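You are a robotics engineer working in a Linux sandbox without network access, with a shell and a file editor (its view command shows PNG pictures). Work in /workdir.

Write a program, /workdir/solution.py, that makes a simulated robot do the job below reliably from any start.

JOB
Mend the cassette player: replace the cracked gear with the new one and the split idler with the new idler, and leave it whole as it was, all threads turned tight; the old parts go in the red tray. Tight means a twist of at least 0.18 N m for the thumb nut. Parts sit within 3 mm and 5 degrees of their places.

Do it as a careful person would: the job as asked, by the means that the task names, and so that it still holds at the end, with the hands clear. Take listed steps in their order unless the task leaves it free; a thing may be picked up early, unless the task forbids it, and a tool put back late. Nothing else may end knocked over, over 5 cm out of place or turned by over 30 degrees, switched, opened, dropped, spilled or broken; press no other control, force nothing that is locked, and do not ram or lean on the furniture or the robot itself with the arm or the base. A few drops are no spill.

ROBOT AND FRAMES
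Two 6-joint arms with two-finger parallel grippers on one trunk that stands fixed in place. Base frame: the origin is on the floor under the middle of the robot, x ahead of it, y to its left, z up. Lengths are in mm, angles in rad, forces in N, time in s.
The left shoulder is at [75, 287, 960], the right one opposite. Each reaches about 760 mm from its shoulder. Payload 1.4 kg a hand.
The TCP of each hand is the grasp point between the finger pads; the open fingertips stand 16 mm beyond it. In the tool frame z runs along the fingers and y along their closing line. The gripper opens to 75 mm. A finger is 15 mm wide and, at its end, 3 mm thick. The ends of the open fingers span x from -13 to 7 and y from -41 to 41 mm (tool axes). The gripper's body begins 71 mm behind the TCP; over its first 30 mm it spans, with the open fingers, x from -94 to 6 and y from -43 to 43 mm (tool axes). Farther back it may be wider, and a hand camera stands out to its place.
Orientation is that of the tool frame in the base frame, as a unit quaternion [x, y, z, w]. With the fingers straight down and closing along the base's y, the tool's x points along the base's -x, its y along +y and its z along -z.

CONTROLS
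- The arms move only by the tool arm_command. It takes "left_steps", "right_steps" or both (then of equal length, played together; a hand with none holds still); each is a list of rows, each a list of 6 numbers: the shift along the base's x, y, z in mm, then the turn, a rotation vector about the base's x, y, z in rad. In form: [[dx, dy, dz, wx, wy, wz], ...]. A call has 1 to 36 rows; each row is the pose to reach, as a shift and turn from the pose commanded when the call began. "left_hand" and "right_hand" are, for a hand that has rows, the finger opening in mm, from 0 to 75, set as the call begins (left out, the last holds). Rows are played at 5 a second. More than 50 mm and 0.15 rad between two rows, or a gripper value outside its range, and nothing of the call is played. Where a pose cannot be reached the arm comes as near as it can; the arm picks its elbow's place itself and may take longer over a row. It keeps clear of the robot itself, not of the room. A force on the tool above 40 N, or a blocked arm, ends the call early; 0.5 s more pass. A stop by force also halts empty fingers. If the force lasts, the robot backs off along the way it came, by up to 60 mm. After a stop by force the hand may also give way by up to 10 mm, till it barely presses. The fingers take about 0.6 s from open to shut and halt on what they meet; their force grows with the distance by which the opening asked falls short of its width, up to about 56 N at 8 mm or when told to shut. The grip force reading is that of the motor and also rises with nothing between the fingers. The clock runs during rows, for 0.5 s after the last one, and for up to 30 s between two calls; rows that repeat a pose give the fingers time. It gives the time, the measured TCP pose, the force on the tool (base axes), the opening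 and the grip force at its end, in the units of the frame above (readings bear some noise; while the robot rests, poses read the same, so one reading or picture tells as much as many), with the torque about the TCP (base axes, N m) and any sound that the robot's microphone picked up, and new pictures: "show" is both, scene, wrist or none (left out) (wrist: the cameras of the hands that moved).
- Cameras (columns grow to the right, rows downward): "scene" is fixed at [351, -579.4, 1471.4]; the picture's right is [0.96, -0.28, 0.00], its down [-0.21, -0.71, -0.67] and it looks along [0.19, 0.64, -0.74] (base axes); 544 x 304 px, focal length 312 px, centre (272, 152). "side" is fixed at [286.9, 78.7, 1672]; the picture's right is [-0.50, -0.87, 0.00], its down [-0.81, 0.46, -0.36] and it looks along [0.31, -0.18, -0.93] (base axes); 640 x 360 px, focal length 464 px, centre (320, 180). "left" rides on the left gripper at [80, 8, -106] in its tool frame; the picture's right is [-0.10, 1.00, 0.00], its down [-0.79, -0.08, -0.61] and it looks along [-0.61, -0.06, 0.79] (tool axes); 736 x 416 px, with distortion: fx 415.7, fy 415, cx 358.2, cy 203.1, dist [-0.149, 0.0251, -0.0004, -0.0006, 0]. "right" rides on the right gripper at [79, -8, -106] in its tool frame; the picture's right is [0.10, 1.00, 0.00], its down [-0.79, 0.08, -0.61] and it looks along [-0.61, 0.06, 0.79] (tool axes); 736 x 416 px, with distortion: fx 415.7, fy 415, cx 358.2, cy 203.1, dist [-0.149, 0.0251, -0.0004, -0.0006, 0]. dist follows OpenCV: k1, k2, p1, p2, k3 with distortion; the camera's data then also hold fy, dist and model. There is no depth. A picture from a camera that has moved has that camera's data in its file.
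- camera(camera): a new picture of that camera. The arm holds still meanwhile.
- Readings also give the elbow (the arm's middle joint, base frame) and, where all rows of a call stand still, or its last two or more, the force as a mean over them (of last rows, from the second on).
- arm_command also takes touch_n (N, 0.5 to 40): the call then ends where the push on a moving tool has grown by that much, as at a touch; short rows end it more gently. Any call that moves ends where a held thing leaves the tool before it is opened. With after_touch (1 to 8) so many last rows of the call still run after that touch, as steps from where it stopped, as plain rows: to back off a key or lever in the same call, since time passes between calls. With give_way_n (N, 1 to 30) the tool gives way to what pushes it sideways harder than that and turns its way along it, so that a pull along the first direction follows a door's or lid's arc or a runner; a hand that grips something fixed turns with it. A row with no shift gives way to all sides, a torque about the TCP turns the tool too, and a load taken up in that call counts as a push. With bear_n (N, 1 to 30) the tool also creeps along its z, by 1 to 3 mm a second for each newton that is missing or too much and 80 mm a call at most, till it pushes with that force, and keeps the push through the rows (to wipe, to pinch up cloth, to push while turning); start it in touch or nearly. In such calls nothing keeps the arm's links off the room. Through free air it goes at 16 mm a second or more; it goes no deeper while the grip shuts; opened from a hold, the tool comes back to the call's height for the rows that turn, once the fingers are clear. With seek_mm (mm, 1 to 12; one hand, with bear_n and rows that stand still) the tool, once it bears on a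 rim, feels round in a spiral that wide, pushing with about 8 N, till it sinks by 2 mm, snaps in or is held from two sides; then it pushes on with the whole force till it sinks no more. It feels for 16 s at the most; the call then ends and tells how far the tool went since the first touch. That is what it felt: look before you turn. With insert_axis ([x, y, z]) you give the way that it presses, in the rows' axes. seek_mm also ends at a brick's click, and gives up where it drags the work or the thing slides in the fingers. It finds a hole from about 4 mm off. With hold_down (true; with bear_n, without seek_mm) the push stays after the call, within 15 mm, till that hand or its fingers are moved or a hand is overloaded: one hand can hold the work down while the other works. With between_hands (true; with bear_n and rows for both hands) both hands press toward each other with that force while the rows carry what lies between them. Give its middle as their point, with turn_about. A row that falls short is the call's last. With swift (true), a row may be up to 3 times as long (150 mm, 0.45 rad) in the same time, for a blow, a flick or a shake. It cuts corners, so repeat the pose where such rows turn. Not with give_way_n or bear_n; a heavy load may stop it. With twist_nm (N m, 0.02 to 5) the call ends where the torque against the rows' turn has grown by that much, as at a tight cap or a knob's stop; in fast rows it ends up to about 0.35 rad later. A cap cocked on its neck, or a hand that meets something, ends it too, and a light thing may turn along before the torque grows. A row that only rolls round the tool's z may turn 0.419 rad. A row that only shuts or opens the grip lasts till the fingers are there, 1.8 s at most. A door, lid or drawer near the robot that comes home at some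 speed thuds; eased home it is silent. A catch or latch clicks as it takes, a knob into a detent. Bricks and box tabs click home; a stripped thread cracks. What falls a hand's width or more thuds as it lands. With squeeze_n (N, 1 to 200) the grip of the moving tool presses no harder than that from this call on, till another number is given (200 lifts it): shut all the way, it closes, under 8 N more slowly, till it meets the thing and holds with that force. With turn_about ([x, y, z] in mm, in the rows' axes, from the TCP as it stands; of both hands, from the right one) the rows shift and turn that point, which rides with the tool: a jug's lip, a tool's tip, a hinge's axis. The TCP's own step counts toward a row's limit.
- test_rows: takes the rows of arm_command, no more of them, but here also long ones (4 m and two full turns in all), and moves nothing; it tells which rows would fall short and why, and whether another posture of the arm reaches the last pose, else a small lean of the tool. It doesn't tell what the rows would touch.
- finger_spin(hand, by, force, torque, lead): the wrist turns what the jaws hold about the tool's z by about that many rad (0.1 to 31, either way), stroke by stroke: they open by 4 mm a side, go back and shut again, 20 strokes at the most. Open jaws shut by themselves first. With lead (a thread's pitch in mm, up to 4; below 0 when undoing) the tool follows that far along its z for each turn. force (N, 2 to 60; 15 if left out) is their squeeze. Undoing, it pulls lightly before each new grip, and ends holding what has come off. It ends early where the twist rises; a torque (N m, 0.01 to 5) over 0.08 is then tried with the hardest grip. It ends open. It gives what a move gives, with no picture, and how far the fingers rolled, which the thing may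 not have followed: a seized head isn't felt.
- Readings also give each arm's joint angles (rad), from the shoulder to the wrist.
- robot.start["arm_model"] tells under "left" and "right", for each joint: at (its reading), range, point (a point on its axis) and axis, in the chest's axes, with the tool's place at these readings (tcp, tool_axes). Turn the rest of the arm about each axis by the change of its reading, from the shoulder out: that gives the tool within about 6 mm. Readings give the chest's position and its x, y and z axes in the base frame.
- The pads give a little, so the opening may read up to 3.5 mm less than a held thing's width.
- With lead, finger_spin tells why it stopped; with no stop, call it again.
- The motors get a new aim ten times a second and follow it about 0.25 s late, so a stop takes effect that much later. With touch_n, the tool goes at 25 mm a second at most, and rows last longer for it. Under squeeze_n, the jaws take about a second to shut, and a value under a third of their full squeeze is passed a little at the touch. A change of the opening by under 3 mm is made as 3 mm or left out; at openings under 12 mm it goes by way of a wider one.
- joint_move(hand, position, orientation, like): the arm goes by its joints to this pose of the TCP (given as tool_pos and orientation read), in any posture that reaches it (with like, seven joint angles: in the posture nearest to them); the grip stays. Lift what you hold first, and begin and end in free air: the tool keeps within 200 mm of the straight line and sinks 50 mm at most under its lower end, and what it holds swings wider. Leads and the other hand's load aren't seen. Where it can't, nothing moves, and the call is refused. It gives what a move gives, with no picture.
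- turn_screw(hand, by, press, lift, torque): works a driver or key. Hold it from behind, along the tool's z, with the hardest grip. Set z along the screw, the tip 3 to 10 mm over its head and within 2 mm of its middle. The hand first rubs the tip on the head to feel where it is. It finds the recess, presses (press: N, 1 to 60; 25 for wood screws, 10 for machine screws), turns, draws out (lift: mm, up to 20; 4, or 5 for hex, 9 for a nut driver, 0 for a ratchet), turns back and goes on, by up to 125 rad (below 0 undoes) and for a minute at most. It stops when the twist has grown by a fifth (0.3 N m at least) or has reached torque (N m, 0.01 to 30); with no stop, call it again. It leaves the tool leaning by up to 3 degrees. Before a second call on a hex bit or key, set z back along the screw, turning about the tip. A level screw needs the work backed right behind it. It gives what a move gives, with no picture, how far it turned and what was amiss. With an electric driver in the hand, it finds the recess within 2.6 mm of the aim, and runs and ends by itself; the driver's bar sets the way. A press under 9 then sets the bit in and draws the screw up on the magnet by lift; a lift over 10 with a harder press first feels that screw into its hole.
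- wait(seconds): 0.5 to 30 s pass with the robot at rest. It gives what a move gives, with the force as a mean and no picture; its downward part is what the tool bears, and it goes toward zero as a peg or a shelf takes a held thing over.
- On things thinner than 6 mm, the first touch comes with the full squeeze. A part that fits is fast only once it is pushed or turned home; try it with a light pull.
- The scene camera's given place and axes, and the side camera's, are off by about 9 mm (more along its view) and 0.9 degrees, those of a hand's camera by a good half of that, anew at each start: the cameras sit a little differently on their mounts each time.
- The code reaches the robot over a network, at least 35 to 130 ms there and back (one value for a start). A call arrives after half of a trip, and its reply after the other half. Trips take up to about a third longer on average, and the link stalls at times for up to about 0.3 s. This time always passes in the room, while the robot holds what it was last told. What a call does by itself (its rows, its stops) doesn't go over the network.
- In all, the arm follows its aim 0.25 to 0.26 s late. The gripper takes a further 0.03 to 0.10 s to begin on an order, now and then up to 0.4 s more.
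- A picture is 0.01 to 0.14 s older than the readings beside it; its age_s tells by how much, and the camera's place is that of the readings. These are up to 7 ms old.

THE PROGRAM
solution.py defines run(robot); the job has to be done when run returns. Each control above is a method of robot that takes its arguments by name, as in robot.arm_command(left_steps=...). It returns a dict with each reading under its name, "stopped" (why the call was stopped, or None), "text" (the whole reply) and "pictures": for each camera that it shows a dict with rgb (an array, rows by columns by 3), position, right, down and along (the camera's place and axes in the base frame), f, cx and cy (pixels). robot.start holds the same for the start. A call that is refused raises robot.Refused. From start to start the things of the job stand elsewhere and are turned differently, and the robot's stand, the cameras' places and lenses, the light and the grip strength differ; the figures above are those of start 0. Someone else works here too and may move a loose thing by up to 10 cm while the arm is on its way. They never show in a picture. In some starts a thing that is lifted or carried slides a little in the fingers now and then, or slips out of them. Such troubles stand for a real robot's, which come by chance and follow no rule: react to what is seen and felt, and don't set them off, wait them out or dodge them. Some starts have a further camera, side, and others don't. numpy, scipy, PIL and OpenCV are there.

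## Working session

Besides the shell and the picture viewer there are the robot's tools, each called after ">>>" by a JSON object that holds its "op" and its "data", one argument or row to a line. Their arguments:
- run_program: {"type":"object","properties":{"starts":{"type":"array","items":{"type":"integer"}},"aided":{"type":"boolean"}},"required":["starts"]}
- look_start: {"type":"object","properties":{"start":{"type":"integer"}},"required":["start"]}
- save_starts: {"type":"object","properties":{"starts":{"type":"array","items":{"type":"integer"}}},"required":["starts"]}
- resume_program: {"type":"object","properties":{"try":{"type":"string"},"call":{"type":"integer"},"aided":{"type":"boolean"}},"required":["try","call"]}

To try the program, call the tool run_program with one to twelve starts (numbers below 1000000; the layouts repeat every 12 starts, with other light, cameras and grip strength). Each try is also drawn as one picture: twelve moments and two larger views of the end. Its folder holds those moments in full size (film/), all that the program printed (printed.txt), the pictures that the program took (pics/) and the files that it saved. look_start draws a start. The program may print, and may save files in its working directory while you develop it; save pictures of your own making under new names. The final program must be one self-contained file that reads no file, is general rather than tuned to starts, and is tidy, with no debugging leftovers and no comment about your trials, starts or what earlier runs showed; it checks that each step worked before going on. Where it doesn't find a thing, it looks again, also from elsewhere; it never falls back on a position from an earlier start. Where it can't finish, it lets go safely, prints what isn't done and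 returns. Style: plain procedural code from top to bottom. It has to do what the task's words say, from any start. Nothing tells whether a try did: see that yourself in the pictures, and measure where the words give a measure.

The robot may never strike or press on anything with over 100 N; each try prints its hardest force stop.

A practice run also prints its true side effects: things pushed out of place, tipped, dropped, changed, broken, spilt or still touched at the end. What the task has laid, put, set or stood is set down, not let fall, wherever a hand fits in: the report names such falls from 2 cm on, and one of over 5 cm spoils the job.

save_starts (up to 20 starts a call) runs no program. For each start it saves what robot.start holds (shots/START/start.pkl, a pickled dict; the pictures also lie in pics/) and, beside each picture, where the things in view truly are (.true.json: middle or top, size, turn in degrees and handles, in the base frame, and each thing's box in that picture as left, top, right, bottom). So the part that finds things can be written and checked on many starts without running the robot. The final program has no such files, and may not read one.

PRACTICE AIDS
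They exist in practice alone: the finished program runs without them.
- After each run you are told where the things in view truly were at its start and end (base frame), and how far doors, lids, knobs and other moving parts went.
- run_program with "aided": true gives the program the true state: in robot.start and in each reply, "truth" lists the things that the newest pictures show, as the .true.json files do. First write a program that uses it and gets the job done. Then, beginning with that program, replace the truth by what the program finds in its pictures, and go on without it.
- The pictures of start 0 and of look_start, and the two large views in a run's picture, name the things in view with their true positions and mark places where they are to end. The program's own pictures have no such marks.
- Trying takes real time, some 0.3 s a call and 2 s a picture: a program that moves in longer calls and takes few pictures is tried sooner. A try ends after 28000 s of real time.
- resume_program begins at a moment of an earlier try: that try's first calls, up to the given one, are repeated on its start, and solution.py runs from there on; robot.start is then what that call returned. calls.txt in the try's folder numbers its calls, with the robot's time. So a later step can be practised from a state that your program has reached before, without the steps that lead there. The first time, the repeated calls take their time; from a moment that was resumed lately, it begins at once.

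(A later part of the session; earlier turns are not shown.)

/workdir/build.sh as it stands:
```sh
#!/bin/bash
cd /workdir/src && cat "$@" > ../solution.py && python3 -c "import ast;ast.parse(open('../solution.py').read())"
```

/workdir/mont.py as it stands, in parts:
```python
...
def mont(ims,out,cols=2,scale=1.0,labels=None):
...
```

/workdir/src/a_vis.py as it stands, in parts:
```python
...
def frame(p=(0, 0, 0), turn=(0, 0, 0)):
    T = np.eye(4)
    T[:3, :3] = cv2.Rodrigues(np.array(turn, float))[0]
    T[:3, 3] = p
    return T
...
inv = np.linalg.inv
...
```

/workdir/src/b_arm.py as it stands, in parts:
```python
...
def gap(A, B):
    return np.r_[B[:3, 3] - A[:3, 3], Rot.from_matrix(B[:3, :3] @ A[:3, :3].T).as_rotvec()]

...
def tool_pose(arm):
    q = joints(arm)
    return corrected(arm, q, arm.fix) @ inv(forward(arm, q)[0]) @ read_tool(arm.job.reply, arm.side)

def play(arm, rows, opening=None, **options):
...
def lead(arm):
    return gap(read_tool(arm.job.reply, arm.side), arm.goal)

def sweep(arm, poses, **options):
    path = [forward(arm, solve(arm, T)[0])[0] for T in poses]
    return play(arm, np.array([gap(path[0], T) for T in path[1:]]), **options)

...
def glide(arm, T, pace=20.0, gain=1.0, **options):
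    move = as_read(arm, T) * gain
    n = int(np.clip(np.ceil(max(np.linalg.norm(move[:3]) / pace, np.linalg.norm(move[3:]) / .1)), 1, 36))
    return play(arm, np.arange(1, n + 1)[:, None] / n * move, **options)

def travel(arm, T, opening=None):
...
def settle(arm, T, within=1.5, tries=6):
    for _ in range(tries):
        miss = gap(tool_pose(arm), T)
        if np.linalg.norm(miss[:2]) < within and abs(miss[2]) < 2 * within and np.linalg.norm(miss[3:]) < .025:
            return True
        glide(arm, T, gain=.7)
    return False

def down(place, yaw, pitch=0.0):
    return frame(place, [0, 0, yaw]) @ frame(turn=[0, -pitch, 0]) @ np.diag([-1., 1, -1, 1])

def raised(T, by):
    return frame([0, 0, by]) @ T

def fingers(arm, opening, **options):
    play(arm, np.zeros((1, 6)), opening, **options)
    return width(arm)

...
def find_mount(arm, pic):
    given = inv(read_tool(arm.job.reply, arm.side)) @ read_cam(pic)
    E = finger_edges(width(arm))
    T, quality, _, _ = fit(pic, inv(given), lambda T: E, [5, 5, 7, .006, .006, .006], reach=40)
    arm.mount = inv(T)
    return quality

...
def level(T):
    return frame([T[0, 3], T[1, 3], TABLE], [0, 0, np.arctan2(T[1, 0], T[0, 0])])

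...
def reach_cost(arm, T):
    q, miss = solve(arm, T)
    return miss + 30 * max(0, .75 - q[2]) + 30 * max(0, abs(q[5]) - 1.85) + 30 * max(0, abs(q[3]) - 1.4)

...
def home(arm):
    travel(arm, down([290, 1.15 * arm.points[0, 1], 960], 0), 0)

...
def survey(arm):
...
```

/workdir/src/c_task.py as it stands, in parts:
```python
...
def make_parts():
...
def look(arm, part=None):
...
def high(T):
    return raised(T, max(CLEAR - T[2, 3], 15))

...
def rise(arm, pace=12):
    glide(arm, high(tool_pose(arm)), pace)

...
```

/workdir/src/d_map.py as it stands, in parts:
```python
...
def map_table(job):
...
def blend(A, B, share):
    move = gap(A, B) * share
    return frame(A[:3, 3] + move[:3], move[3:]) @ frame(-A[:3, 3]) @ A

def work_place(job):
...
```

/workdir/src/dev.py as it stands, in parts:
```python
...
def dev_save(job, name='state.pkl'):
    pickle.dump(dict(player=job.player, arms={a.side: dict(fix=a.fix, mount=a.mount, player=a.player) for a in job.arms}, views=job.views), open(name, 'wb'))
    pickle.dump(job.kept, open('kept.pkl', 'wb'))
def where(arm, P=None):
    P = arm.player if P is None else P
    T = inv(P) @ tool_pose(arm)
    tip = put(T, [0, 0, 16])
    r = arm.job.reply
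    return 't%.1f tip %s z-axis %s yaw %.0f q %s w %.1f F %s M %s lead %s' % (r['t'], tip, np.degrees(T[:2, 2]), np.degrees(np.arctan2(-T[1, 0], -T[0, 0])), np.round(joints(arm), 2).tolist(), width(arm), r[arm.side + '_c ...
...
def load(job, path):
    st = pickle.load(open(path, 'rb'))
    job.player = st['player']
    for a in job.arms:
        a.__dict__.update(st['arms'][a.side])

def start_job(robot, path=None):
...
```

```bash
cd /workdir && cat src/c_task.py src/d_map.py src/dev.py src/x1.py
```

```text
def new_part(name, solids, size, grip, seat, pin, along=0.0):
    return SimpleNamespace(name=name, solids=solids, size=size, grip=grip, seat=frame(seat), pin=pin, along=along, place=None, fitted=False)

def hole(x, r, z):
    return drum(x, 0, r, z + .02, z + .02, DARK, n=16)

def make_parts():
    nut = [drum(0, 0, 12.6, 0, 14, BRASS), hole(0, 3.05, 14)]
    return SimpleNamespace(
        nuts=[new_part('thumb nut', nut, 25, 6, (x, 0, 61), 71) for x in (65, -65)],
        bar=new_part('bridge bar', [slab(-78, 78, -11, 11, 0, 8, ANY)] + [drum(x, 0, r, 8.02, 8.02, ANY) for x, r in ((-65, 3.7), (0, 3.1), (65, 3.7))], 22, 1.5, (0, 0, 53), 71, 12),
        reel=new_part('reel wheel', [drum(0, 0, 25, 11, 18.4, BLUE)], 50, 11, (0, 0, 33), 59),
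        old_gear=new_part('cracked gear', [drum(0, 0, 20.8, 0, 9, BRASS)], 42, 1, (-24.1, -22, 33), 44),
        old_idler=new_part('split idler', [drum(0, 0, 17.5, 0, 9, ANY), drum(0, 0, 11.6, 9.01, 9.01, BRASS)], 35, 1, (20.5, 20.3, 33), 44),
        gear=new_part('new gear', [drum(0, 0, 20.8, 0, 9, ANY, LIGHT), hole(0, 2.3, 9)], 42, 1, (-24.1, -22, 33), 44),
        idler=new_part('new idler', [drum(0, 0, 17.5, 0, 9, DARK), drum(0, 0, 11.6, 9.01, 9.01, BRASS), hole(0, 2.3, 9.01)], 35, 1, (20.5, 20.3, 33), 44))

def moved(solids, T):
    return [dict(s, xy=s['xy'] @ T[:2, :2].T + T[:2, 3], out=s['out'] @ T[:2, :2].T, z0=s['z0'] + T[2, 3], z1=s['z1'] + T[2, 3]) for s in solids]

def heading(T):
    return np.arctan2(T[1, 0], T[0, 0])

def player_solids(job):
    return DECK + [s for p in job.parts if p.fitted for s in moved(p.solids, p.seat)]

def look(arm, part=None):
    pic = snap(arm)
    hidden = np.zeros(pic['rgb'].shape[:2], np.uint8)
    if part:
        for s in part.solids:
            paint(hidden, outline(pic, inv(arm.mount) @ arm.held, s), 1, 15)
    T, quality, _ = sight_player(arm, pic, arm.player, player_solids(arm.job), 12, (4, 4, 3, .01, .01, .02), hidden > 0)
    if quality > .4:
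        arm.player = T
    return pic, quality

def sight_part(arm, pic, part, guess, spread, reach=12):
    mask = finger_mask(pic, arm.mount, width(arm))
    T, quality, H, dbg = fit(pic, inv(eye(arm)) @ guess, lambda T: edges(pic, T, part.solids, mask), spread, reach)
    arm.job.draw(pic, [dbg], '%s %.2f' % (part.name, quality))
    return eye(arm) @ T, quality

RESTING = (4, 4, .2, .003, .003, .05)

def high(T):
    return raised(T, max(CLEAR - T[2, 3], 15))

def strain(arm, T):
    cost = 0
    for pose in (T, high(T)):
        q, miss = solve(arm, pose)
        cost += miss + 30 * max(0, .75 - q[2]) + 30 * max(0, abs(q[5]) - 1.8) + 30 * max(0, abs(q[3]) - 1.4) + .15 * q[5] ** 2
    return cost

def crowding(T, opening, obstacles):
    hand = put(T, [[0, opening / 2 + 1, 16], [0, -opening / 2 - 1, 16], [-8, opening / 2 + 2, -4], [-8, -opening / 2 - 2, -4], [85, 0, -85]])
    room = np.linalg.norm(hand[:, None, :2] - obstacles[:, :2], axis=2) - obstacles[:, 2] - np.array([5, 5, 10, 10, 25])[:, None]
    room = np.maximum(room, hand[:, None, 2] - obstacles[:, 3])
    return max(0, 12 - room.min()) ** 2 / 10

def obstacles(arm):
    pins = np.array([[0, 0, 2, 59], [65, 0, 6, 71], [-65, 0, 6, 71], [-39, 46.8, 13.6, 50]])
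    P = put(arm.player, pins[:, [0, 1, 3]])
    return np.c_[P[:, :2], pins[:, 2], P[:, 2]]

def choose_grip(arm, part, place):
    tip = put(place, [part.along, 0, part.grip])
    yaws = heading(place) + np.array([0, np.pi]) if part.along else bearing(arm, tip) + np.arange(-1.8, 1.81, .15)
    around = obstacles(arm)
    options = [(down(tip + [0, 0, 5.4 * np.sin(pitch)], yaw, pitch) @ frame([0, 0, -16]), pitch) for yaw in yaws for pitch in (0, .12, .24, .36)]
    return min(options, key=lambda o: strain(arm, o[0]) + 8 * o[1] + crowding(o[0], part.size + 14, around))[0]

def choose_pose(arm, part, place):
    spins = (0, np.pi) if part.along else np.arange(0, 2 * np.pi, .15)
    around = obstacles(arm)
    return min((place @ frame(turn=[0, 0, a]) for a in spins), key=lambda P: strain(arm, P @ inv(arm.held)) + crowding(P @ inv(arm.held), part.size + 10, around))

def rise(arm, pace=12):
    glide(arm, high(tool_pose(arm)), pace)

def take_off(arm, part):
    hold = inv(arm.player) @ choose_grip(arm, part, arm.player @ part.seat)
    travel(arm, high(arm.player @ hold), part.size + 14)
    glide(arm, raised(arm.player @ hold, 30), 15)
    look(arm)
    settle(arm, raised(arm.player @ hold, 14), 2)
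    settle(arm, arm.player @ hold, 1.3)
    fingers(arm, 0, squeeze_n=20)
    pic, q = look(arm)
    T, quality = sight_part(arm, pic, part, arm.player @ part.seat, RESTING)
    print('take', part.name, round(q, 2), round(quality, 2), twist(inv(arm.player @ part.seat) @ T)[:3], where(arm))
    arm.held = inv(tool_pose(arm)) @ T
    part.fitted = False
    glide(arm, raised(tool_pose(arm), part.pin - part.seat[2, 3] + 12), 4)
    rise(arm)
    check_held(arm, part, snap(arm))

def check_held(arm, part, pic):
    T, quality = sight_part(arm, pic, part, tool_pose(arm) @ arm.held, (2, 2, 1, .03, .03, .03))
    new = inv(tool_pose(arm)) @ T
    print('   held', round(quality, 2), gap(arm.held, new) * [1, 1, 1, 57, 57, 57], new[:3, 3])
    arm.held = new

def lay(arm, part, place):
    T = choose_pose(arm, part, place) @ inv(arm.held)
    travel(arm, high(T))
    glide(arm, raised(T, 12), 15)
    settle(arm, raised(T, 8), 2.5)
    glide(arm, raised(T, -6), 3)
    part.place = tool_pose(arm) @ arm.held
    print('lay', part.name, gap(place, part.place)[:3], lead(arm)[:3])
    fingers(arm, part.size + 12)
    rise(arm)

def fit_on(arm, part, bias=(0, 0)):
    seat = inv(arm.player) @ choose_pose(arm, part, arm.player @ part.seat)
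    def aim(z):
        return arm.player @ frame([*bias, z - seat[2, 3]]) @ seat @ inv(arm.held)
    def offset():
        return (inv(arm.player) @ tool_pose(arm) @ arm.held)[:3, 3] - [*seat[:2, 3], part.pin]
    travel(arm, high(aim(part.pin)))
    glide(arm, aim(part.pin + 10), 12)
    look(arm, part)
    settle(arm, aim(part.pin + 4), 1.0)
    look(arm, part)
    settle(arm, aim(part.pin + 3), .7)
    print('fit', part.name, bias, 'hover', offset(), lead(arm)[:3])
    for k in range(4):
        play(arm, np.array([[0, 0, -2, 0, 0, 0], [0, 0, -4, 0, 0, 0.]]))
        look(arm, part)
        print('      ', offset(), lead(arm)[:3], [t['centre'] for t in arm.job.reply['truth'] if t['name'] == part.name])

import warnings
BODY = (-160, 90, -88, 70)

def box_distance(T, box, P):
    xy = put(inv(T), at_height(np.reshape(P, (-1, np.shape(P)[-1]))[:, :2], TABLE))[:, :2]
    d = np.maximum(np.array(box)[::2] - xy, xy - np.array(box)[1::2])
    return np.linalg.norm(np.maximum(d, 0), axis=1) + np.minimum(d.max(1), 0)

def box_rim(T, box, z=0.0):
    return put(T, at_height(slab(*box, 0, 0, n=(16, 12))['xy'], z))

def mosaic(views, centre, half):
    layers = []
    for pic, cam, mask in views:
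        rgb, seen, P = top_view(pic, cam, np.array(centre, float), half, 3.0, mask)
        layers.append(np.ma.array(rgb, mask=np.repeat(~seen[..., None], 3, 2)))
    return np.ma.median(np.ma.stack(layers), 0).filled(0), P

def patches(mask, P):
    mask = cv2.morphologyEx(mask.astype(np.uint8), cv2.MORPH_OPEN, np.ones((3, 3), np.uint8))
    count, labels = cv2.connectedComponents(mask)
    return sorted((P[labels == k][:, :2] for k in range(1, count)), key=len, reverse=True)

def rectangle(points):
    centre, sides, angle = cv2.minAreaRect(points.astype(np.float32))
    return frame([*centre, TABLE], [0, 0, np.radians(angle + 90 * (sides[1] > sides[0]))]), np.sort(sides)[::-1]

def colour_of(rgb, name):
    r, g, b = np.moveaxis(rgb / (rgb.sum(-1, keepdims=True) + 30), -1, 0)
    return {'red': (r - g > .17) & (g - b < .06), 'blue': (b - r > .11) & (b - g > .06), 'green': (g - r > .07) & (g - b > .01)}[name]

TRAYS = {'red': (160, 130, 25), 'blue': (240, 170, 12)}

def spot_tray(views, name, centre, half):
    length, breadth, height = TRAYS[name]
    rgb, P = mosaic(views, [*centre[:2], TABLE + height / 2], half)
    for points in patches(colour_of(rgb, name), P)[:3]:
        T, sides = rectangle(points)
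        if np.abs(sides - [length, breadth]).max() < 28:
            return SimpleNamespace(pose=T, box=(-length / 2, length / 2, -breadth / 2, breadth / 2), height=height, sides=sides)

def map_table(job):
    middle, half = (450, 0, TABLE), (360, 600)
    job.trays = {name: spot_tray(job.views, name, middle, half) for name in TRAYS}
    rgb, P = mosaic(job.views, middle, half)
    green = colour_of(rgb, 'green')
    mat = rectangle(patches(green, P)[0])[0]
    turn = (heading(mat) + np.pi / 4) % (np.pi / 2) - np.pi / 4
    inward = np.array([np.cos(turn), np.sin(turn)])
    job.edge = inward, np.percentile(patches(green, P)[0] @ inward, .3)
    h = hues(rgb)
    plain = (np.abs(h[..., :2]).max(-1) < .11) & (rgb.sum(-1) > np.median(rgb[green].sum(-1)))
    clutter = np.vstack([p for p in patches(~green & ~plain, P) if len(p) > 60])[::3]
    known = np.min([box_distance(job.player, BODY, clutter) - 50] + [box_distance(t.pose, t.box, clutter) - 35 for t in job.trays.values()], 0)
    job.clutter = clutter[(known > 0) & (clutter @ inward > job.edge[1] + 5)]
    return rgb, P

def elbow_room(job, P):
    P = np.asarray(P)[:, :2]
    near = cKDTree(np.vstack([job.clutter, [[1e4, 0]]])).query(P)[0]
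    return np.min([near] + [box_distance(t.pose, t.box, P) for t in job.trays.values()], 0)

def inland(job, P):
    return np.asarray(P)[:, :2] @ job.edge[0] - job.edge[1]

from scipy.spatial import cKDTree

def blend(A, B, share):
    move = gap(A, B) * share
    return frame(A[:3, 3] + move[:3], move[3:]) @ frame(-A[:3, 3]) @ A

def work_place(job):
    start = job.player
    def farthest(T):
        P = put(T, [[65, 0, 0], [0, 0, 0], [-65, 0, 0]])
        return max(*distance(job.right, P[:2]), min(distance(arm, P[2]) for arm in job.arms))
    if farthest(start) < 476:
        return start
    options = [frame([dx, dy, 0]) @ start @ frame(turn=[0, 0, a]) for dx in range(-220, 30, 10) for dy in range(-150, 60, 10) for a in np.arange(-.9, .91, .1)]
    def cost(T):
        move = gap(start, T)
        return 6 * max(0, farthest(T) - 466) + np.linalg.norm(move[:2]) + 110 * abs(move[5])
    least = min(15, elbow_room(job, box_rim(start, BODY)).min() - 2)
    for T in sorted(options, key=cost):
        if inland(job, box_rim(T, (-160, 90, -70, 70))).min() > -10 and all(elbow_room(job, box_rim(blend(start, T, s), BODY)).min() > m for s, m in ((1, 15), (.6, least), (.3, least))):
            return T
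    return start

import pickle, time
np.set_printoptions(precision=1, suppress=True, linewidth=190)
def dev_job(robot):
    job = SimpleNamespace(robot=robot, reply=robot.start, player=None, n=0, kept=[], views=[])
    def keep(arm, pic):
        job.kept.append(dict(side=arm.side, pic={k: v for k, v in pic.items()}, tool=tool_pose(arm), mount=arm.mount, width=width(arm), player=arm.player, t=job.reply['t'], truth=job.reply.get('truth')))
    def draw(pic, dbg, label):
        job.n += 1
        im = show(pic, dbg, 1)
        cv2.putText(im, '%s t=%.0f' % (label, job.reply['t']), (200, 400), 0, .6, (0, 255, 255), 1)
        cv2.imwrite('d%03d.jpg' % job.n, im)
    job.keep, job.draw = keep, draw
    return job
def dev_save(job, name='state.pkl'):
    pickle.dump(dict(player=job.player, arms={a.side: dict(fix=a.fix, mount=a.mount, player=a.player) for a in job.arms}, views=job.views), open(name, 'wb'))
    pickle.dump(job.kept, open('kept.pkl', 'wb'))
def where(arm, P=None):
    P = arm.player if P is None else P
    T = inv(P) @ tool_pose(arm)
    tip = put(T, [0, 0, 16])
    r = arm.job.reply
    return 't%.1f tip %s z-axis %s yaw %.0f q %s w %.1f F %s M %s lead %s' % (r['t'], tip, np.degrees(T[:2, 2]), np.degrees(np.arctan2(-T[1, 0], -T[0, 0])), np.round(joints(arm), 2).tolist(), width(arm), r[arm.side + '_contact_force'], r[arm.side + '_ft_torque'], lead(arm) * [1, 1, 1, 57.3, 57.3, 57.3])
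def said(job):
    r = job.reply
    return ' | '.join(l for l in r['text'].split('\n') if not l.startswith(('left_', 'right_', 'chest', 't:', 'left joints', 'right joints'))) + ' || ' + str(r['stopped'])
def truth_of(job, P, names=('thumb nut', 'bridge bar', 'reel wheel', 'cassette player')):
    return [(t['name'], t['centre'], t['yaw'], t['tilt']) for t in job.reply.get('truth') or [] if t['name'] in names]

def load(job, path):
    st = pickle.load(open(path, 'rb'))
    job.player = st['player']
    for a in job.arms:
        a.__dict__.update(st['arms'][a.side])

def start_job(robot, path=None):
    job = dev_job(robot)
    if 'arm_model' not in job.reply:
        job.reply = dict(robot.start, arm_model=pickle.load(open('/workdir/shots/10/start.pkl', 'rb'))['arm_model'])
    job.arms = [new_arm(job, s) for s in ('left', 'right')]
    if path:
        load(job, path)
    return job

def shift_player(job, target):
    def hold(yaw, pitch):
        return down([-33, 0, 49], yaw, pitch) @ frame([0, 0, -16])
    def cost(arm, yaw, pitch):
        return sum(reach_cost(arm, raised(blend(job.player, target, s) @ hold(yaw, pitch), up)) for s in (0, .5, 1) for up in (0, 50)) + 8 * abs(pitch)
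    arm, yaw, pitch = min(((a, y, p) for a in job.arms for y in (0, np.pi) for p in np.arange(-.1, .45, .1)), key=lambda o: cost(*o))
    print('shift', arm.side, yaw, pitch, cost(arm, yaw, pitch), gap(job.player, target))
    G = hold(yaw, pitch)
    travel(arm, high(arm.player @ G), 40)
    settle(arm, raised(arm.player @ G, 35), 3)
    look(arm)
    settle(arm, raised(arm.player @ G, 25), 1.5)
    settle(arm, arm.player @ G, 1.5)
    fingers(arm, 0, squeeze_n=45); look(arm); print(where(arm))
    held = inv(tool_pose(arm)) @ arm.player
    def tell():
        arm.player = tool_pose(arm) @ held
        q = look(arm)[1]
        print('  q%.2f' % q, gap(arm.player, target) * [1, 1, 1, 57, 57, 57], 'slip', gap(tool_pose(arm) @ held, arm.player) * [1, 1, 1, 57, 57, 57], 'lead', lead(arm) * [1, 1, 1, 57, 57, 57], job.reply[arm.side + '_contact_force'])
    for k in range(3):
        play(arm, np.array([[0, 0, 4, 0, 0, 0], [0, 0, 8, 0, 0, 0.]])); tell()
    for k in range(7):
        here = level(arm.player)
        move = gap(here, target)
        share = min(1, 45 / np.linalg.norm(move[:2]), .25 / abs(move[5]))
        T = tool_pose(arm)
        sweep(arm, [blend(here, target, share * s) @ inv(here) @ T for s in np.linspace(0, 1, 9)]); tell()
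    play(arm, np.linspace(0, 1, 6)[1:, None] * [0, 0, -24, 0, 0, 0]); tell()
    fingers(arm, 40); print(where(arm))
    rise(arm)

def run(robot):
    job = start_job(robot)
    L, R = job.left, job.right = job.arms
    P = make_parts()
    job.parts = [P.reel, P.old_gear, P.old_idler, P.bar] + P.nuts
    for p in job.parts: p.fitted = True
    for a in job.arms:
        print('mount %.2f' % find_mount(a, robot.start['pictures'][a.side]), end=' ')
    try:
        home(L)
        survey(R)
        home(R)
        survey(L)
        home(L)
        map_table(job)
        shift_player(job, work_place(job))
    finally:
        dev_save(job)
```

```bash
cd /workdir && ls runs && cat lay.py mont.py && ls shots/0 shots/0/* | head -30 && cat shots/0/pics/*side*.true.json | head -60
```

```text
002_start0
003_start10
004_start10
006_start10
007_start10
008_start10
009_start10
010_start10
011_start10
012_start10
013_start10
014_start1
014_start3
014_start4
014_start6
015_start1
015_start6
import json,pickle,numpy as np
def truth(s):
    t={}
    for c in ('scene','side','left','right'):
        try: j=json.load(open(f'shots/{s}/pics/000_{c}.true.json'))
        except Exception: continue
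        for o in j['things']:
            t[o['name']]=o
    return t
if __name__=='__main__':
  for s in range(32):
    t=truth(s)
    r=np.array(t['reel wheel']['centre'][:2]);a=np.radians(t['cassette player']['yaw']);u=np.array([np.cos(a),np.sin(a)])
    dR=lambda p:int(np.hypot(p[0]-60,p[1]+300));dL=lambda p:int(np.hypot(p[0]-60,p[1]-300))
    g=t.get('gear',{}).get('centre',[0,0]);i=t.get('idler',{}).get('centre',[0,0]);rt=t['red tray']['centre']
    print(s,'reel',r,t['cassette player']['yaw'],'| nutR R',dR(r+65*u),'nutL R/L',dR(r-65*u),dL(r-65*u),'reel R/L',dR(r),dL(r),'| gear',g[:2],dL(g),'idler',i[:2],dL(i),'red',rt[:2],dR(rt))
import sys,cv2,numpy as np
def mont(ims,out,cols=2,scale=1.0,labels=None):
    H=max(i.shape[0] for i in ims);W=max(i.shape[1] for i in ims)
    o=[]
    for k,i in enumerate(ims):
        c=np.zeros((H,W,3),np.uint8);c[:i.shape[0],:i.shape[1]]=i
        if scale!=1:c=cv2.resize(c,None,fx=scale,fy=scale,interpolation=cv2.INTER_CUBIC if scale>1 else cv2.INTER_AREA)
        if labels: cv2.putText(c,str(labels[k]),(4,14),0,0.5,(0,255,255),1)
        o.append(c)
    while len(o)%cols:o.append(np.zeros_like(o[0]))
    cv2.imwrite(out,np.vstack([np.hstack(o[i:i+cols]) for i in range(0,len(o),cols)]))
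if __name__=='__main__':
    out,cols,scale=sys.argv[1],int(sys.argv[2]),float(sys.argv[3])
    fs=sys.argv[4:]
    mont([cv2.imread(f) for f in fs],out,cols,scale,[f.split('/')[-1] for f in fs])
shots/0/start.pkl

shots/0:
pics
start.pkl

shots/0/pics:
000_left.json
000_left.png
000_left.true.json
000_right.json
000_right.png
000_right.true.json
000_scene.json
000_scene.png
000_scene.true.json
000_side.json
000_side.png
000_side.true.json
{"time_s": 0.0, "things": [{"name": "cassette player", "centre": [487.0, -31.0, 776.0], "size": [250.0, 158.0, 72.0], "yaw": -109.0, "tilt": 0, "foot_top_z": [740.0, 811.0], "box": [247, 190, 381, 280]}, {"name": "gear", "centre": [460.0, 215.0, 748.0], "size": [42.0, 42.0, 9.0], "yaw": -90.0, "tilt": 0, "foot_top_z": [744.0, 753.0], "box": [197, 301, 220, 325]}, {"name": "idler", "centre": [572.0, 236.0, 748.0], "size": [35.0, 35.0, 9.0], "yaw": 14.0, "tilt": 0, "foot_top_z": [744.0, 753.0], "box": [165, 258, 184, 277]}, {"name": "reel wheel", "centre": [484.0, -67.0, 782.0], "size": [50.0, 50.0, 19.0], "yaw": -109.0, "tilt": 0, "foot_top_z": [773.0, 792.0], "box": [319, 213, 343, 240]}, {"name": "bridge bar", "centre": [484.0, -67.0, 797.0], "size": [156.0, 22.0, 8.0], "yaw": -109.0, "tilt": 0, "foot_top_z": [793.0, 801.0], "box": [290, 214, 371, 238]}, {"name": "thumb nut", "centre": [505.0, -6.0, 808.0], "size": [25.0, 25.0, 14.0], "yaw": -109.0, "tilt": 0, "foot_top_z": [801.0, 815.0], "box": [290, 222, 304, 237]}, {"name": "thumb nut", "centre": [463.0, -129.0, 808.0], "size": [25.0, 25.0, 14.0], "yaw": -109.0, "tilt": 0, "foot_top_z": [801.0, 815.0], "box": [357, 210, 371, 224]}, {"name": "cracked gear", "centre": [471.0, -37.0, 777.0], "size": [42.0, 42.0, 9.0], "yaw": -109.0, "tilt": 0, "foot_top_z": [773.0, 782.0], "box": [310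, 233, 332, 249]}, {"name": "split idler", "centre": [497.0, -93.0, 777.0], "size": [35.0, 35.0, 9.0], "yaw": -109.0, "tilt": 0, "foot_top_z": [773.0, 782.0], "box": [330, 207, 347, 217]}, {"name": "deck scrap", "top": [526.0, -260.0, 744.0], "size": [124.0, 154.0], "yaw": -93.0}, {"name": "red tray", "centre": [526.0, -260.0, 752.0], "size": [130.0, 160.0, 25.0], "yaw": -93.0, "tilt": 0, "foot_top_z": [740.0, 765.0], "box": [356, 128, 426, 215]}, {"name": "blue tray", "centre": [525.0, 235.0, 746.0], "size": [170.0, 240.0, 12.0], "yaw": -90.0, "tilt": 0, "foot_top_z": [740.0, 752.0], "box": [122, 218, 250, 360]}]}
```

View /workdir/start0/pics/000_side.png

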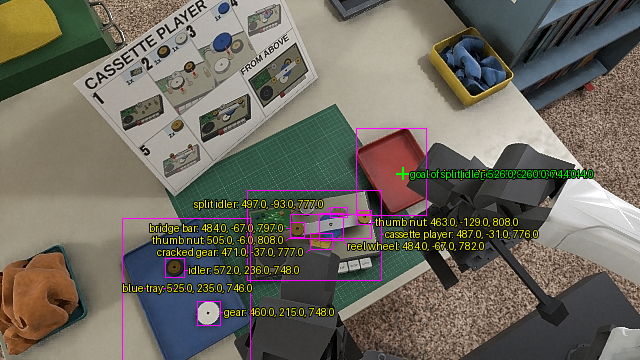

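```bash
cd /workdir && python3 lay.py | head -13; cat t_map.py; ls v | head -50; cat runs/015_start6/printed.txt | cut -c1-400 | head -70
```

```text
0 reel [484. -67.] -109.0 | nutR R 437 nutL R/L 533 539 reel R/L 483 560 | gear [460.0, 215.0] 408 idler [572.0, 236.0] 515 red [526.0, -260.0] 467
1 reel [ 515. -127.] -146.0 | nutR R 423 nutL R/L 550 641 reel R/L 486 623 | gear [410.0, 154.0] 379 idler [533.0, 231.0] 478 red [471.0, -333.0] 412
2 reel [493. -65.] -70.0 | nutR R 487 nutL R/L 506 510 reel R/L 492 566 | gear [460.0, 215.0] 408 idler [572.0, 262.0] 513 red [531.0, -281.0] 471
3 reel [492. -68.] -75.0 | nutR R 479 nutL R/L 509 515 reel R/L 490 567 | gear [294.0, 203.0] 253 idler [408.0, 216.0] 357 red [383.0, -267.0] 324
4 reel [ 492. -146.] -93.0 | nutR R 437 nutL R/L 487 578 reel R/L 458 620 | gear [499.0, 153.0] 462 idler [545.0, 233.0] 489 red [572.0, -328.0] 512
5 reel [ 478. -120.] -98.0 | nutR R 424 nutL R/L 492 555 reel R/L 455 592 | gear [412.0, 168.0] 375 idler [470.0, 125.0] 445 red [544.0, -317.0] 484
6 reel [552.  53.] -53.0 | nutR R 610 nutL R/L 607 493 reel R/L 605 550 | gear [460.0, 315.0] 400 idler [470.0, 384.0] 418 red [534.0, -183.0] 488
7 reel [492.  14.] -96.0 | nutR R 492 nutL R/L 579 491 reel R/L 534 518 | gear [410.0, 265.0] 351 idler [491.0, 288.0] 431 red [496.0, -219.0] 443
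8 reel [513.  50.] -66.0 | nutR R 560 nutL R/L 591 467 reel R/L 572 517 | gear [360.0, 315.0] 300 idler [396.0, 384.0] 346 red [422.0, -157.0] 389
9 reel [ 513. -129.] -106.0 | nutR R 448 nutL R/L 525 596 reel R/L 484 623 | gear [510.0, 165.0] 469 idler [529.0, 235.0] 473 red [604.0, -331.0] 544
10 reel [ 468. -131.] -94.0 | nutR R 416 nutL R/L 474 551 reel R/L 441 593 | gear [457.0, 150.0] 424 idler [558.0, 154.0] 518 red [526.0, -333.0] 467
11 reel [ 474. -138.] -88.0 | nutR R 427 nutL R/L 470 555 reel R/L 444 602 | gear [410.0, 160.0] 376 idler [529.0, 191.0] 481 red [475.0, -325.0] 415
12 reel [484. -67.] -109.0 | nutR R 437 nutL R/L 533 539 reel R/L 483 560 | gear [460.0, 215.0] 408 idler [572.0, 236.0] 515 red [526.0, -260.0] 467
import pickle,sys,glob,time
sys.path.insert(0,'/workdir')
from solution import *
from mont import mont
ims=[]
for f in sorted(glob.glob('runs/%s_*/state.pkl'%sys.argv[1])):
    st=pickle.load(open(f,'rb'))
    job=SimpleNamespace(views=st['views'],player=st['player'],right=SimpleNamespace(points=np.array([[60,-300,0]]),fix=st['arms']['right']['fix']));job.arms=[SimpleNamespace(points=np.array([[60,300,0]]),fix=st['arms']['left']['fix']),job.right]
    t=time.time();rgb,P=map_table(job);T=work_place(job)
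    im=np.ascontiguousarray(rgb[:,:,::-1]).astype(np.uint8)
    def dots(p,c):
        for x in p: cv2.circle(im,tuple(((x[:2]-P[0,0,:2])/3).astype(int)),0,c,-1)
    dots(job.clutter,(0,255,255));dots(box_rim(T,BODY),(255,0,255));dots(box_rim(job.player,BODY),(255,255,255))
    for tr in job.trays.values(): dots(box_rim(tr.pose,tr.box),(0,255,0))
    a=P.reshape(-1,3);dots(a[np.abs(inland(job,a))<1],(0,0,255))
    print(f,[tr.sides for tr in job.trays.values()],gap(job.player,T)*[1,1,1,57,57,57],[round(distance(job.right,put(T,[x,0,0]))) for x in (65,-65)],round(time.time()-t,1))
    ims.append(np.ascontiguousarray(im.transpose(1,0,2)[::-1,::-1]))
mont(ims,'v/b.png',2 if len(ims)<5 else 3,2 if len(ims)<5 else 1.5)
a.png
b.png
c.png
f1.png
f2.png
f3.png
f4.png
f6.png
f7.png
f8.png
f9.png
r012.png
r015.png
scene_all.png
side_all.png
mount 0.82 mount 0.81 0.70/4 0.76/4 0.83/1 0.72/2 0.67/2 0.71/2 [2.1 1.9 1.6 1.7 1.4 1.6 2.1]
fix [0.6 0.8 0.1 0.5 0.2 1.2] [ 9.2 -6.6  0.1] [-0.1 -0.4  0.4] [-1.1  0.2 -0.5] [ 0.1 -0.4  0. ]
0.71/4 0.75/3 0.75/2 0.72/1 0.75/4 0.71/2 [1.5 1.1 1.2 2.2 1.7 2.7 1.1]
fix [-1.3  0.6  0.3 -0.  -0.3 -2.3] [ 2.2 -7.2 -1.9] [ 0.1 -0.6  0.4] [-0.9  0.2 -0.1] [-0.1 -0.4  0.1]
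shift left 0 0.30000000000000004 2.4754011047669557 [-130.   -60.     0.     0.     0.    -0.6]
t89.2 tip [-35.2  -0.1  43.6] z-axis [16.7  0.1] yaw -0 q [0.43, 1.01, 1.02, 0.85, 1.43, -0.45] w 21.3 F [1.4, -0.9, 0.1] M [-0.06, 0.02, 0.06] lead [ 0.8 -1.3  3.7 -0.  -0.3 -0.2]
  q0.65 [-130.2  -58.3   -0.7    0.2    0.3  -34.1] slip [ 0. -0.  0. -0. -0. -0.] lead [ 0.8 -1.2 11.2 -0.  -0.3 -0.2] [-3.5, 1.6, -4.2]
  q0.66 [-130.2  -58.5   -1.1    0.2    0.3  -34.1] slip [ 0.2 -0.1  0.1 -0.1 -0.2 -0. ] lead [ 0.8 -1.3 18.7 -0.1 -0.5 -0.2] [-1.3, 1.5, -6.1]
  q0.65 [-129.8  -58.8   -1.5    0.1    0.2  -34. ] slip [ 0.5 -0.2  0.3 -0.3 -0.5 -0. ] lead [ 1.1 -1.6 26.3 -0.3 -0.9 -0.2] [-3.2, 3.0, -8.4]
  q0.65 [-101.2  -45.3   -1.6    0.2   -0.1  -25.2] slip [-1.1 -0.8 -0.1 -0.7  1.1  0.1] lead [-10.5  -6.   26.1  -0.7   0.5  -2. ] [7.5, -2.1, -7.8]
  q0.65 [-58.9 -29.5  -1.3   0.2  -0.1 -14.8] slip [-0.8 -1.5  0.2 -1.4  0.9  0. ] lead [-9.3 -8.6 26.1 -1.4  0.3 -1.9] [6.8, -2.2, -8.4]
  q0.65 [-17.6 -11.6  -1.2   0.2  -0.1  -4.4] slip [-0.9 -2.2  0.6 -2.   0.9 -0. ] lead [ -8.5 -10.8  26.   -2.2   0.5  -1.7] [6.7, -0.9, -9.9]
  q0.62 [-1.3 -3.5 -1.2  0.2 -0.1 -0.3] slip [-0.8 -2.9  1.  -2.7  0.8 -0.1] lead [ -9.8 -14.3  25.9  -2.9   0.3  -2. ] [6.6, -0.5, -8.0]
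  q0.61 [ 2.  -2.2 -1.1  0.1 -0.   0. ] slip [-0.8 -3.1  1.1 -2.9  0.6 -0.1] lead [ -7.9 -16.5  25.9  -3.2   0.3  -2. ] [2.4, 3.4, -9.2]
  q0.61 [ 2.4 -1.9 -1.   0.1 -0.2  0.1] slip [-0.4 -3.3  1.2 -3.1  0.3 -0.1] lead [ -5.7 -18.4  26.   -3.4  -0.1  -1.9] [0.2, 4.7, -10.0]
  q0.61 [ 2.3 -1.7 -1.   0.1 -0.1  0.1] slip [-0.1 -3.5  1.3 -3.3 -0.  -0. ] lead [ -3.5 -20.   25.9  -3.7  -0.4  -1.8] [-0.3, 5.7, -9.4]
  q0.61 [ 1.8 -1.4 -0.1  0.2 -0.   0.1] slip [-0.1 -3.4  1.3 -3.3  0.  -0. ] lead [ -3.9 -19.8   2.9  -3.6  -0.3  -1.8] [6.1, 1.3, 1.5]
t120.6 tip [-26.2  -4.7  44.3] z-axis [14.8 -0.3] yaw -1 q [0.66, 0.76, 1.47, 0.74, 1.37, -0.84] w 40.6 F [4.3, -2.0, 0.4] M [0.11, 0.12, 0.03] lead [  0.4 -10.2   2.8  -2.3  -0.6  -0.7]Traceback (most recent call last):
  File "/workdir/lay.py", line 15, in <module>
    g=t.get('gear',{}).get('centre',[0,0]);i=t.get('idler',{}).get('centre',[0,0]);rt=t['red tray']['centre']
                                                                                      ~^^^^^^^^^^^^
KeyError: 'red tray'
```

```bash
cd /workdir && python3 - <<'E'
import pickle,cv2,numpy as np
from mont import mont
k=pickle.load(open('runs/012_start10/kept.pkl','rb'))
print(len(k))
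ims=[x['pic']['rgb'][:,:,::-1] for x in k]
idx=np.linspace(0,len(k)-1,12).astype(int)
mont([ims[i] for i in idx],'v/a.png',3,.75,list(idx))
E
ls runs/012_start10 | head -80 | tr '\n' ' '; grep -n -i "side effect\|went\|moving" -r runs/012_start10/*.txt | head
```

```text
5
calls.txt d001.jpg film film.png kept.pkl pics printed.txt solution.py state.pkl 
```

View /workdir/v/a.png

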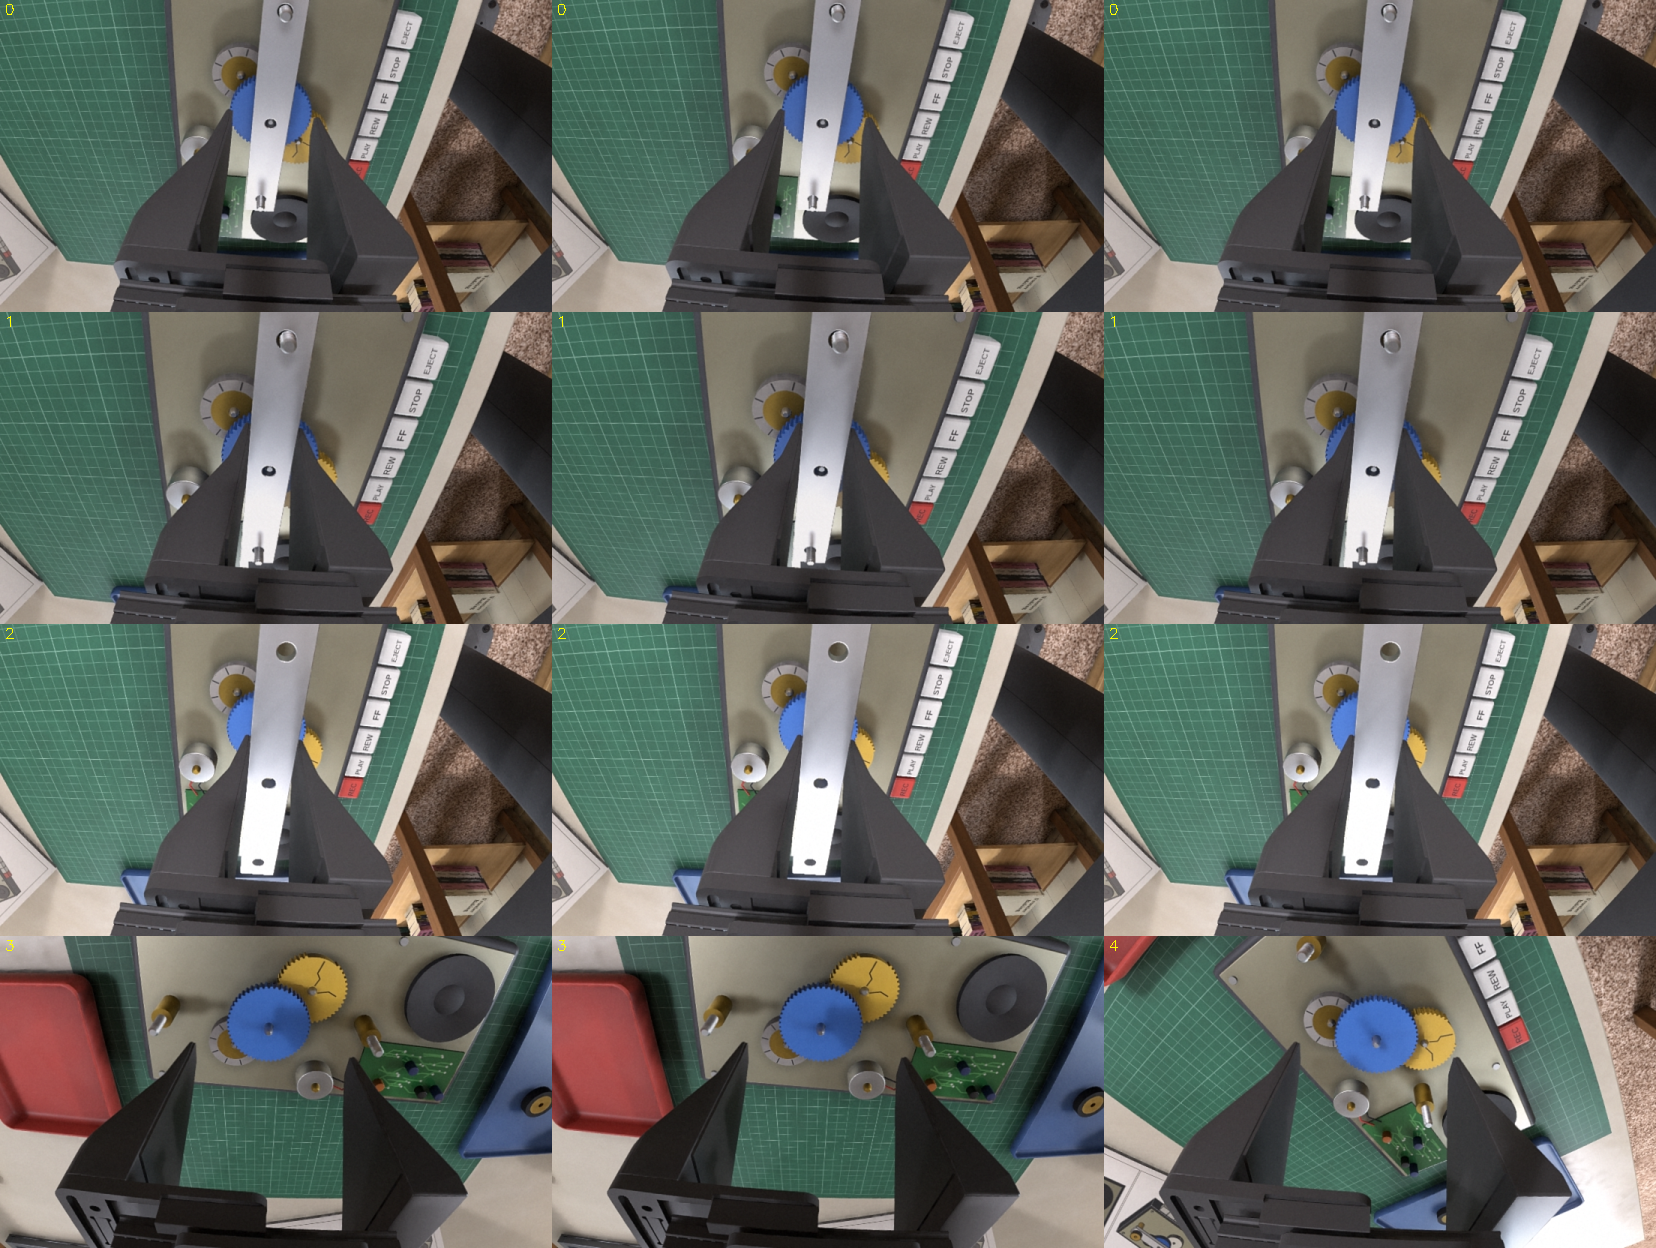

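```bash
cd /workdir && cp -r src src_old1 && cat > src/x1.py <<'E'

def relax(arm, lift=1.0):
    move = -lead(arm) + [0, 0, lift, 0, 0, 0]
    n = int(np.linalg.norm(move[:3]) / 6) + 1
    play(arm, np.arange(1, n + 1)[:, None] / n * move)

def apart(A, B):
    move = gap(A, B)
    return np.linalg.norm(move[:2]) + 150 * abs(move[5])

def shift_player(job, target):
    def hold(yaw, pitch):
        return down([-33, 0, 50], yaw, pitch) @ frame([0, 0, -16])
    def cost(arm, yaw, pitch):
        return sum(reach_cost(arm, raised(blend(job.player, target, s) @ hold(yaw, pitch), up)) for s in (0, .5, 1) for up in (0, 50)) + 8 * abs(pitch)
    if apart(job.player, target) < 10:
        return
    arm, yaw, pitch = min(((a, y, p) for a in job.arms for y in (0, np.pi) for p in np.arange(-.1, .45, .1)), key=lambda o: cost(*o))
    print('shift', arm.side, yaw, pitch, cost(arm, yaw, pitch), gap(job.player, target) * [1, 1, 1, 57, 57, 57])
    G = hold(yaw, pitch)
    travel(arm, high(arm.player @ G), 40)
    settle(arm, raised(arm.player @ G, 38), 3)
    look(arm)
    settle(arm, raised(arm.player @ G, 28), 1.5)
    glide(arm, raised(arm.player @ G, 8), 8)
    look(arm)
    settle(arm, arm.player @ G, 1.5); print(where(arm))
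    fingers(arm, 0, squeeze_n=45); look(arm); print(where(arm))
    held = inv(tool_pose(arm)) @ arm.player
    play(arm, np.linspace(0, 1, 7)[1:, None] * [0, 0, 24, 0, 0, 0])
    for k in range(12):
        arm.player = tool_pose(arm) @ held
        q = look(arm)[1]
        here = level(arm.player)
        print('  q%.2f' % q, gap(arm.player, target) * [1, 1, 1, 57, 57, 57], 'slip', gap(tool_pose(arm) @ held, arm.player) * [1, 1, 1, 57, 57, 57], 'lead', lead(arm) * [1, 1, 1, 57, 57, 57])
        held = inv(tool_pose(arm)) @ arm.player
        if apart(here, target) < 8:
            break
        move = gap(here, target)
        share = 1 / max(1, np.linalg.norm(move[:2]) / 45, abs(move[5]) / .25)
        sweep(arm, [blend(here, target, share * s) @ inv(here) @ tool_pose(arm) for s in np.linspace(0, 1, 9)])
    relax(arm); print(where(arm))
    fingers(arm, 40); print(where(arm))
    rise(arm)
    look(arm)
    job.player = level(arm.player)
    for a in job.arms:
        a.player = job.player
    home(arm)

def run(robot):
    job = start_job(robot)
    L, R = job.left, job.right = job.arms
    P = make_parts()
    job.parts = [P.reel, P.old_gear, P.old_idler, P.bar] + P.nuts
    for p in job.parts: p.fitted = True
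    for a in job.arms:
        print('mount %.2f' % find_mount(a, robot.start['pictures'][a.side]), end=' ')
    try:
        home(L)
        survey(R)
        home(R)
        survey(L)
        home(L)
        map_table(job)
        dev_save(job)
        shift_player(job, work_place(job))
    finally:
        pass
E
./build.sh a_vis.py b_arm.py c_task.py d_map.py dev.py x1.py
```

```text
(no output)
```

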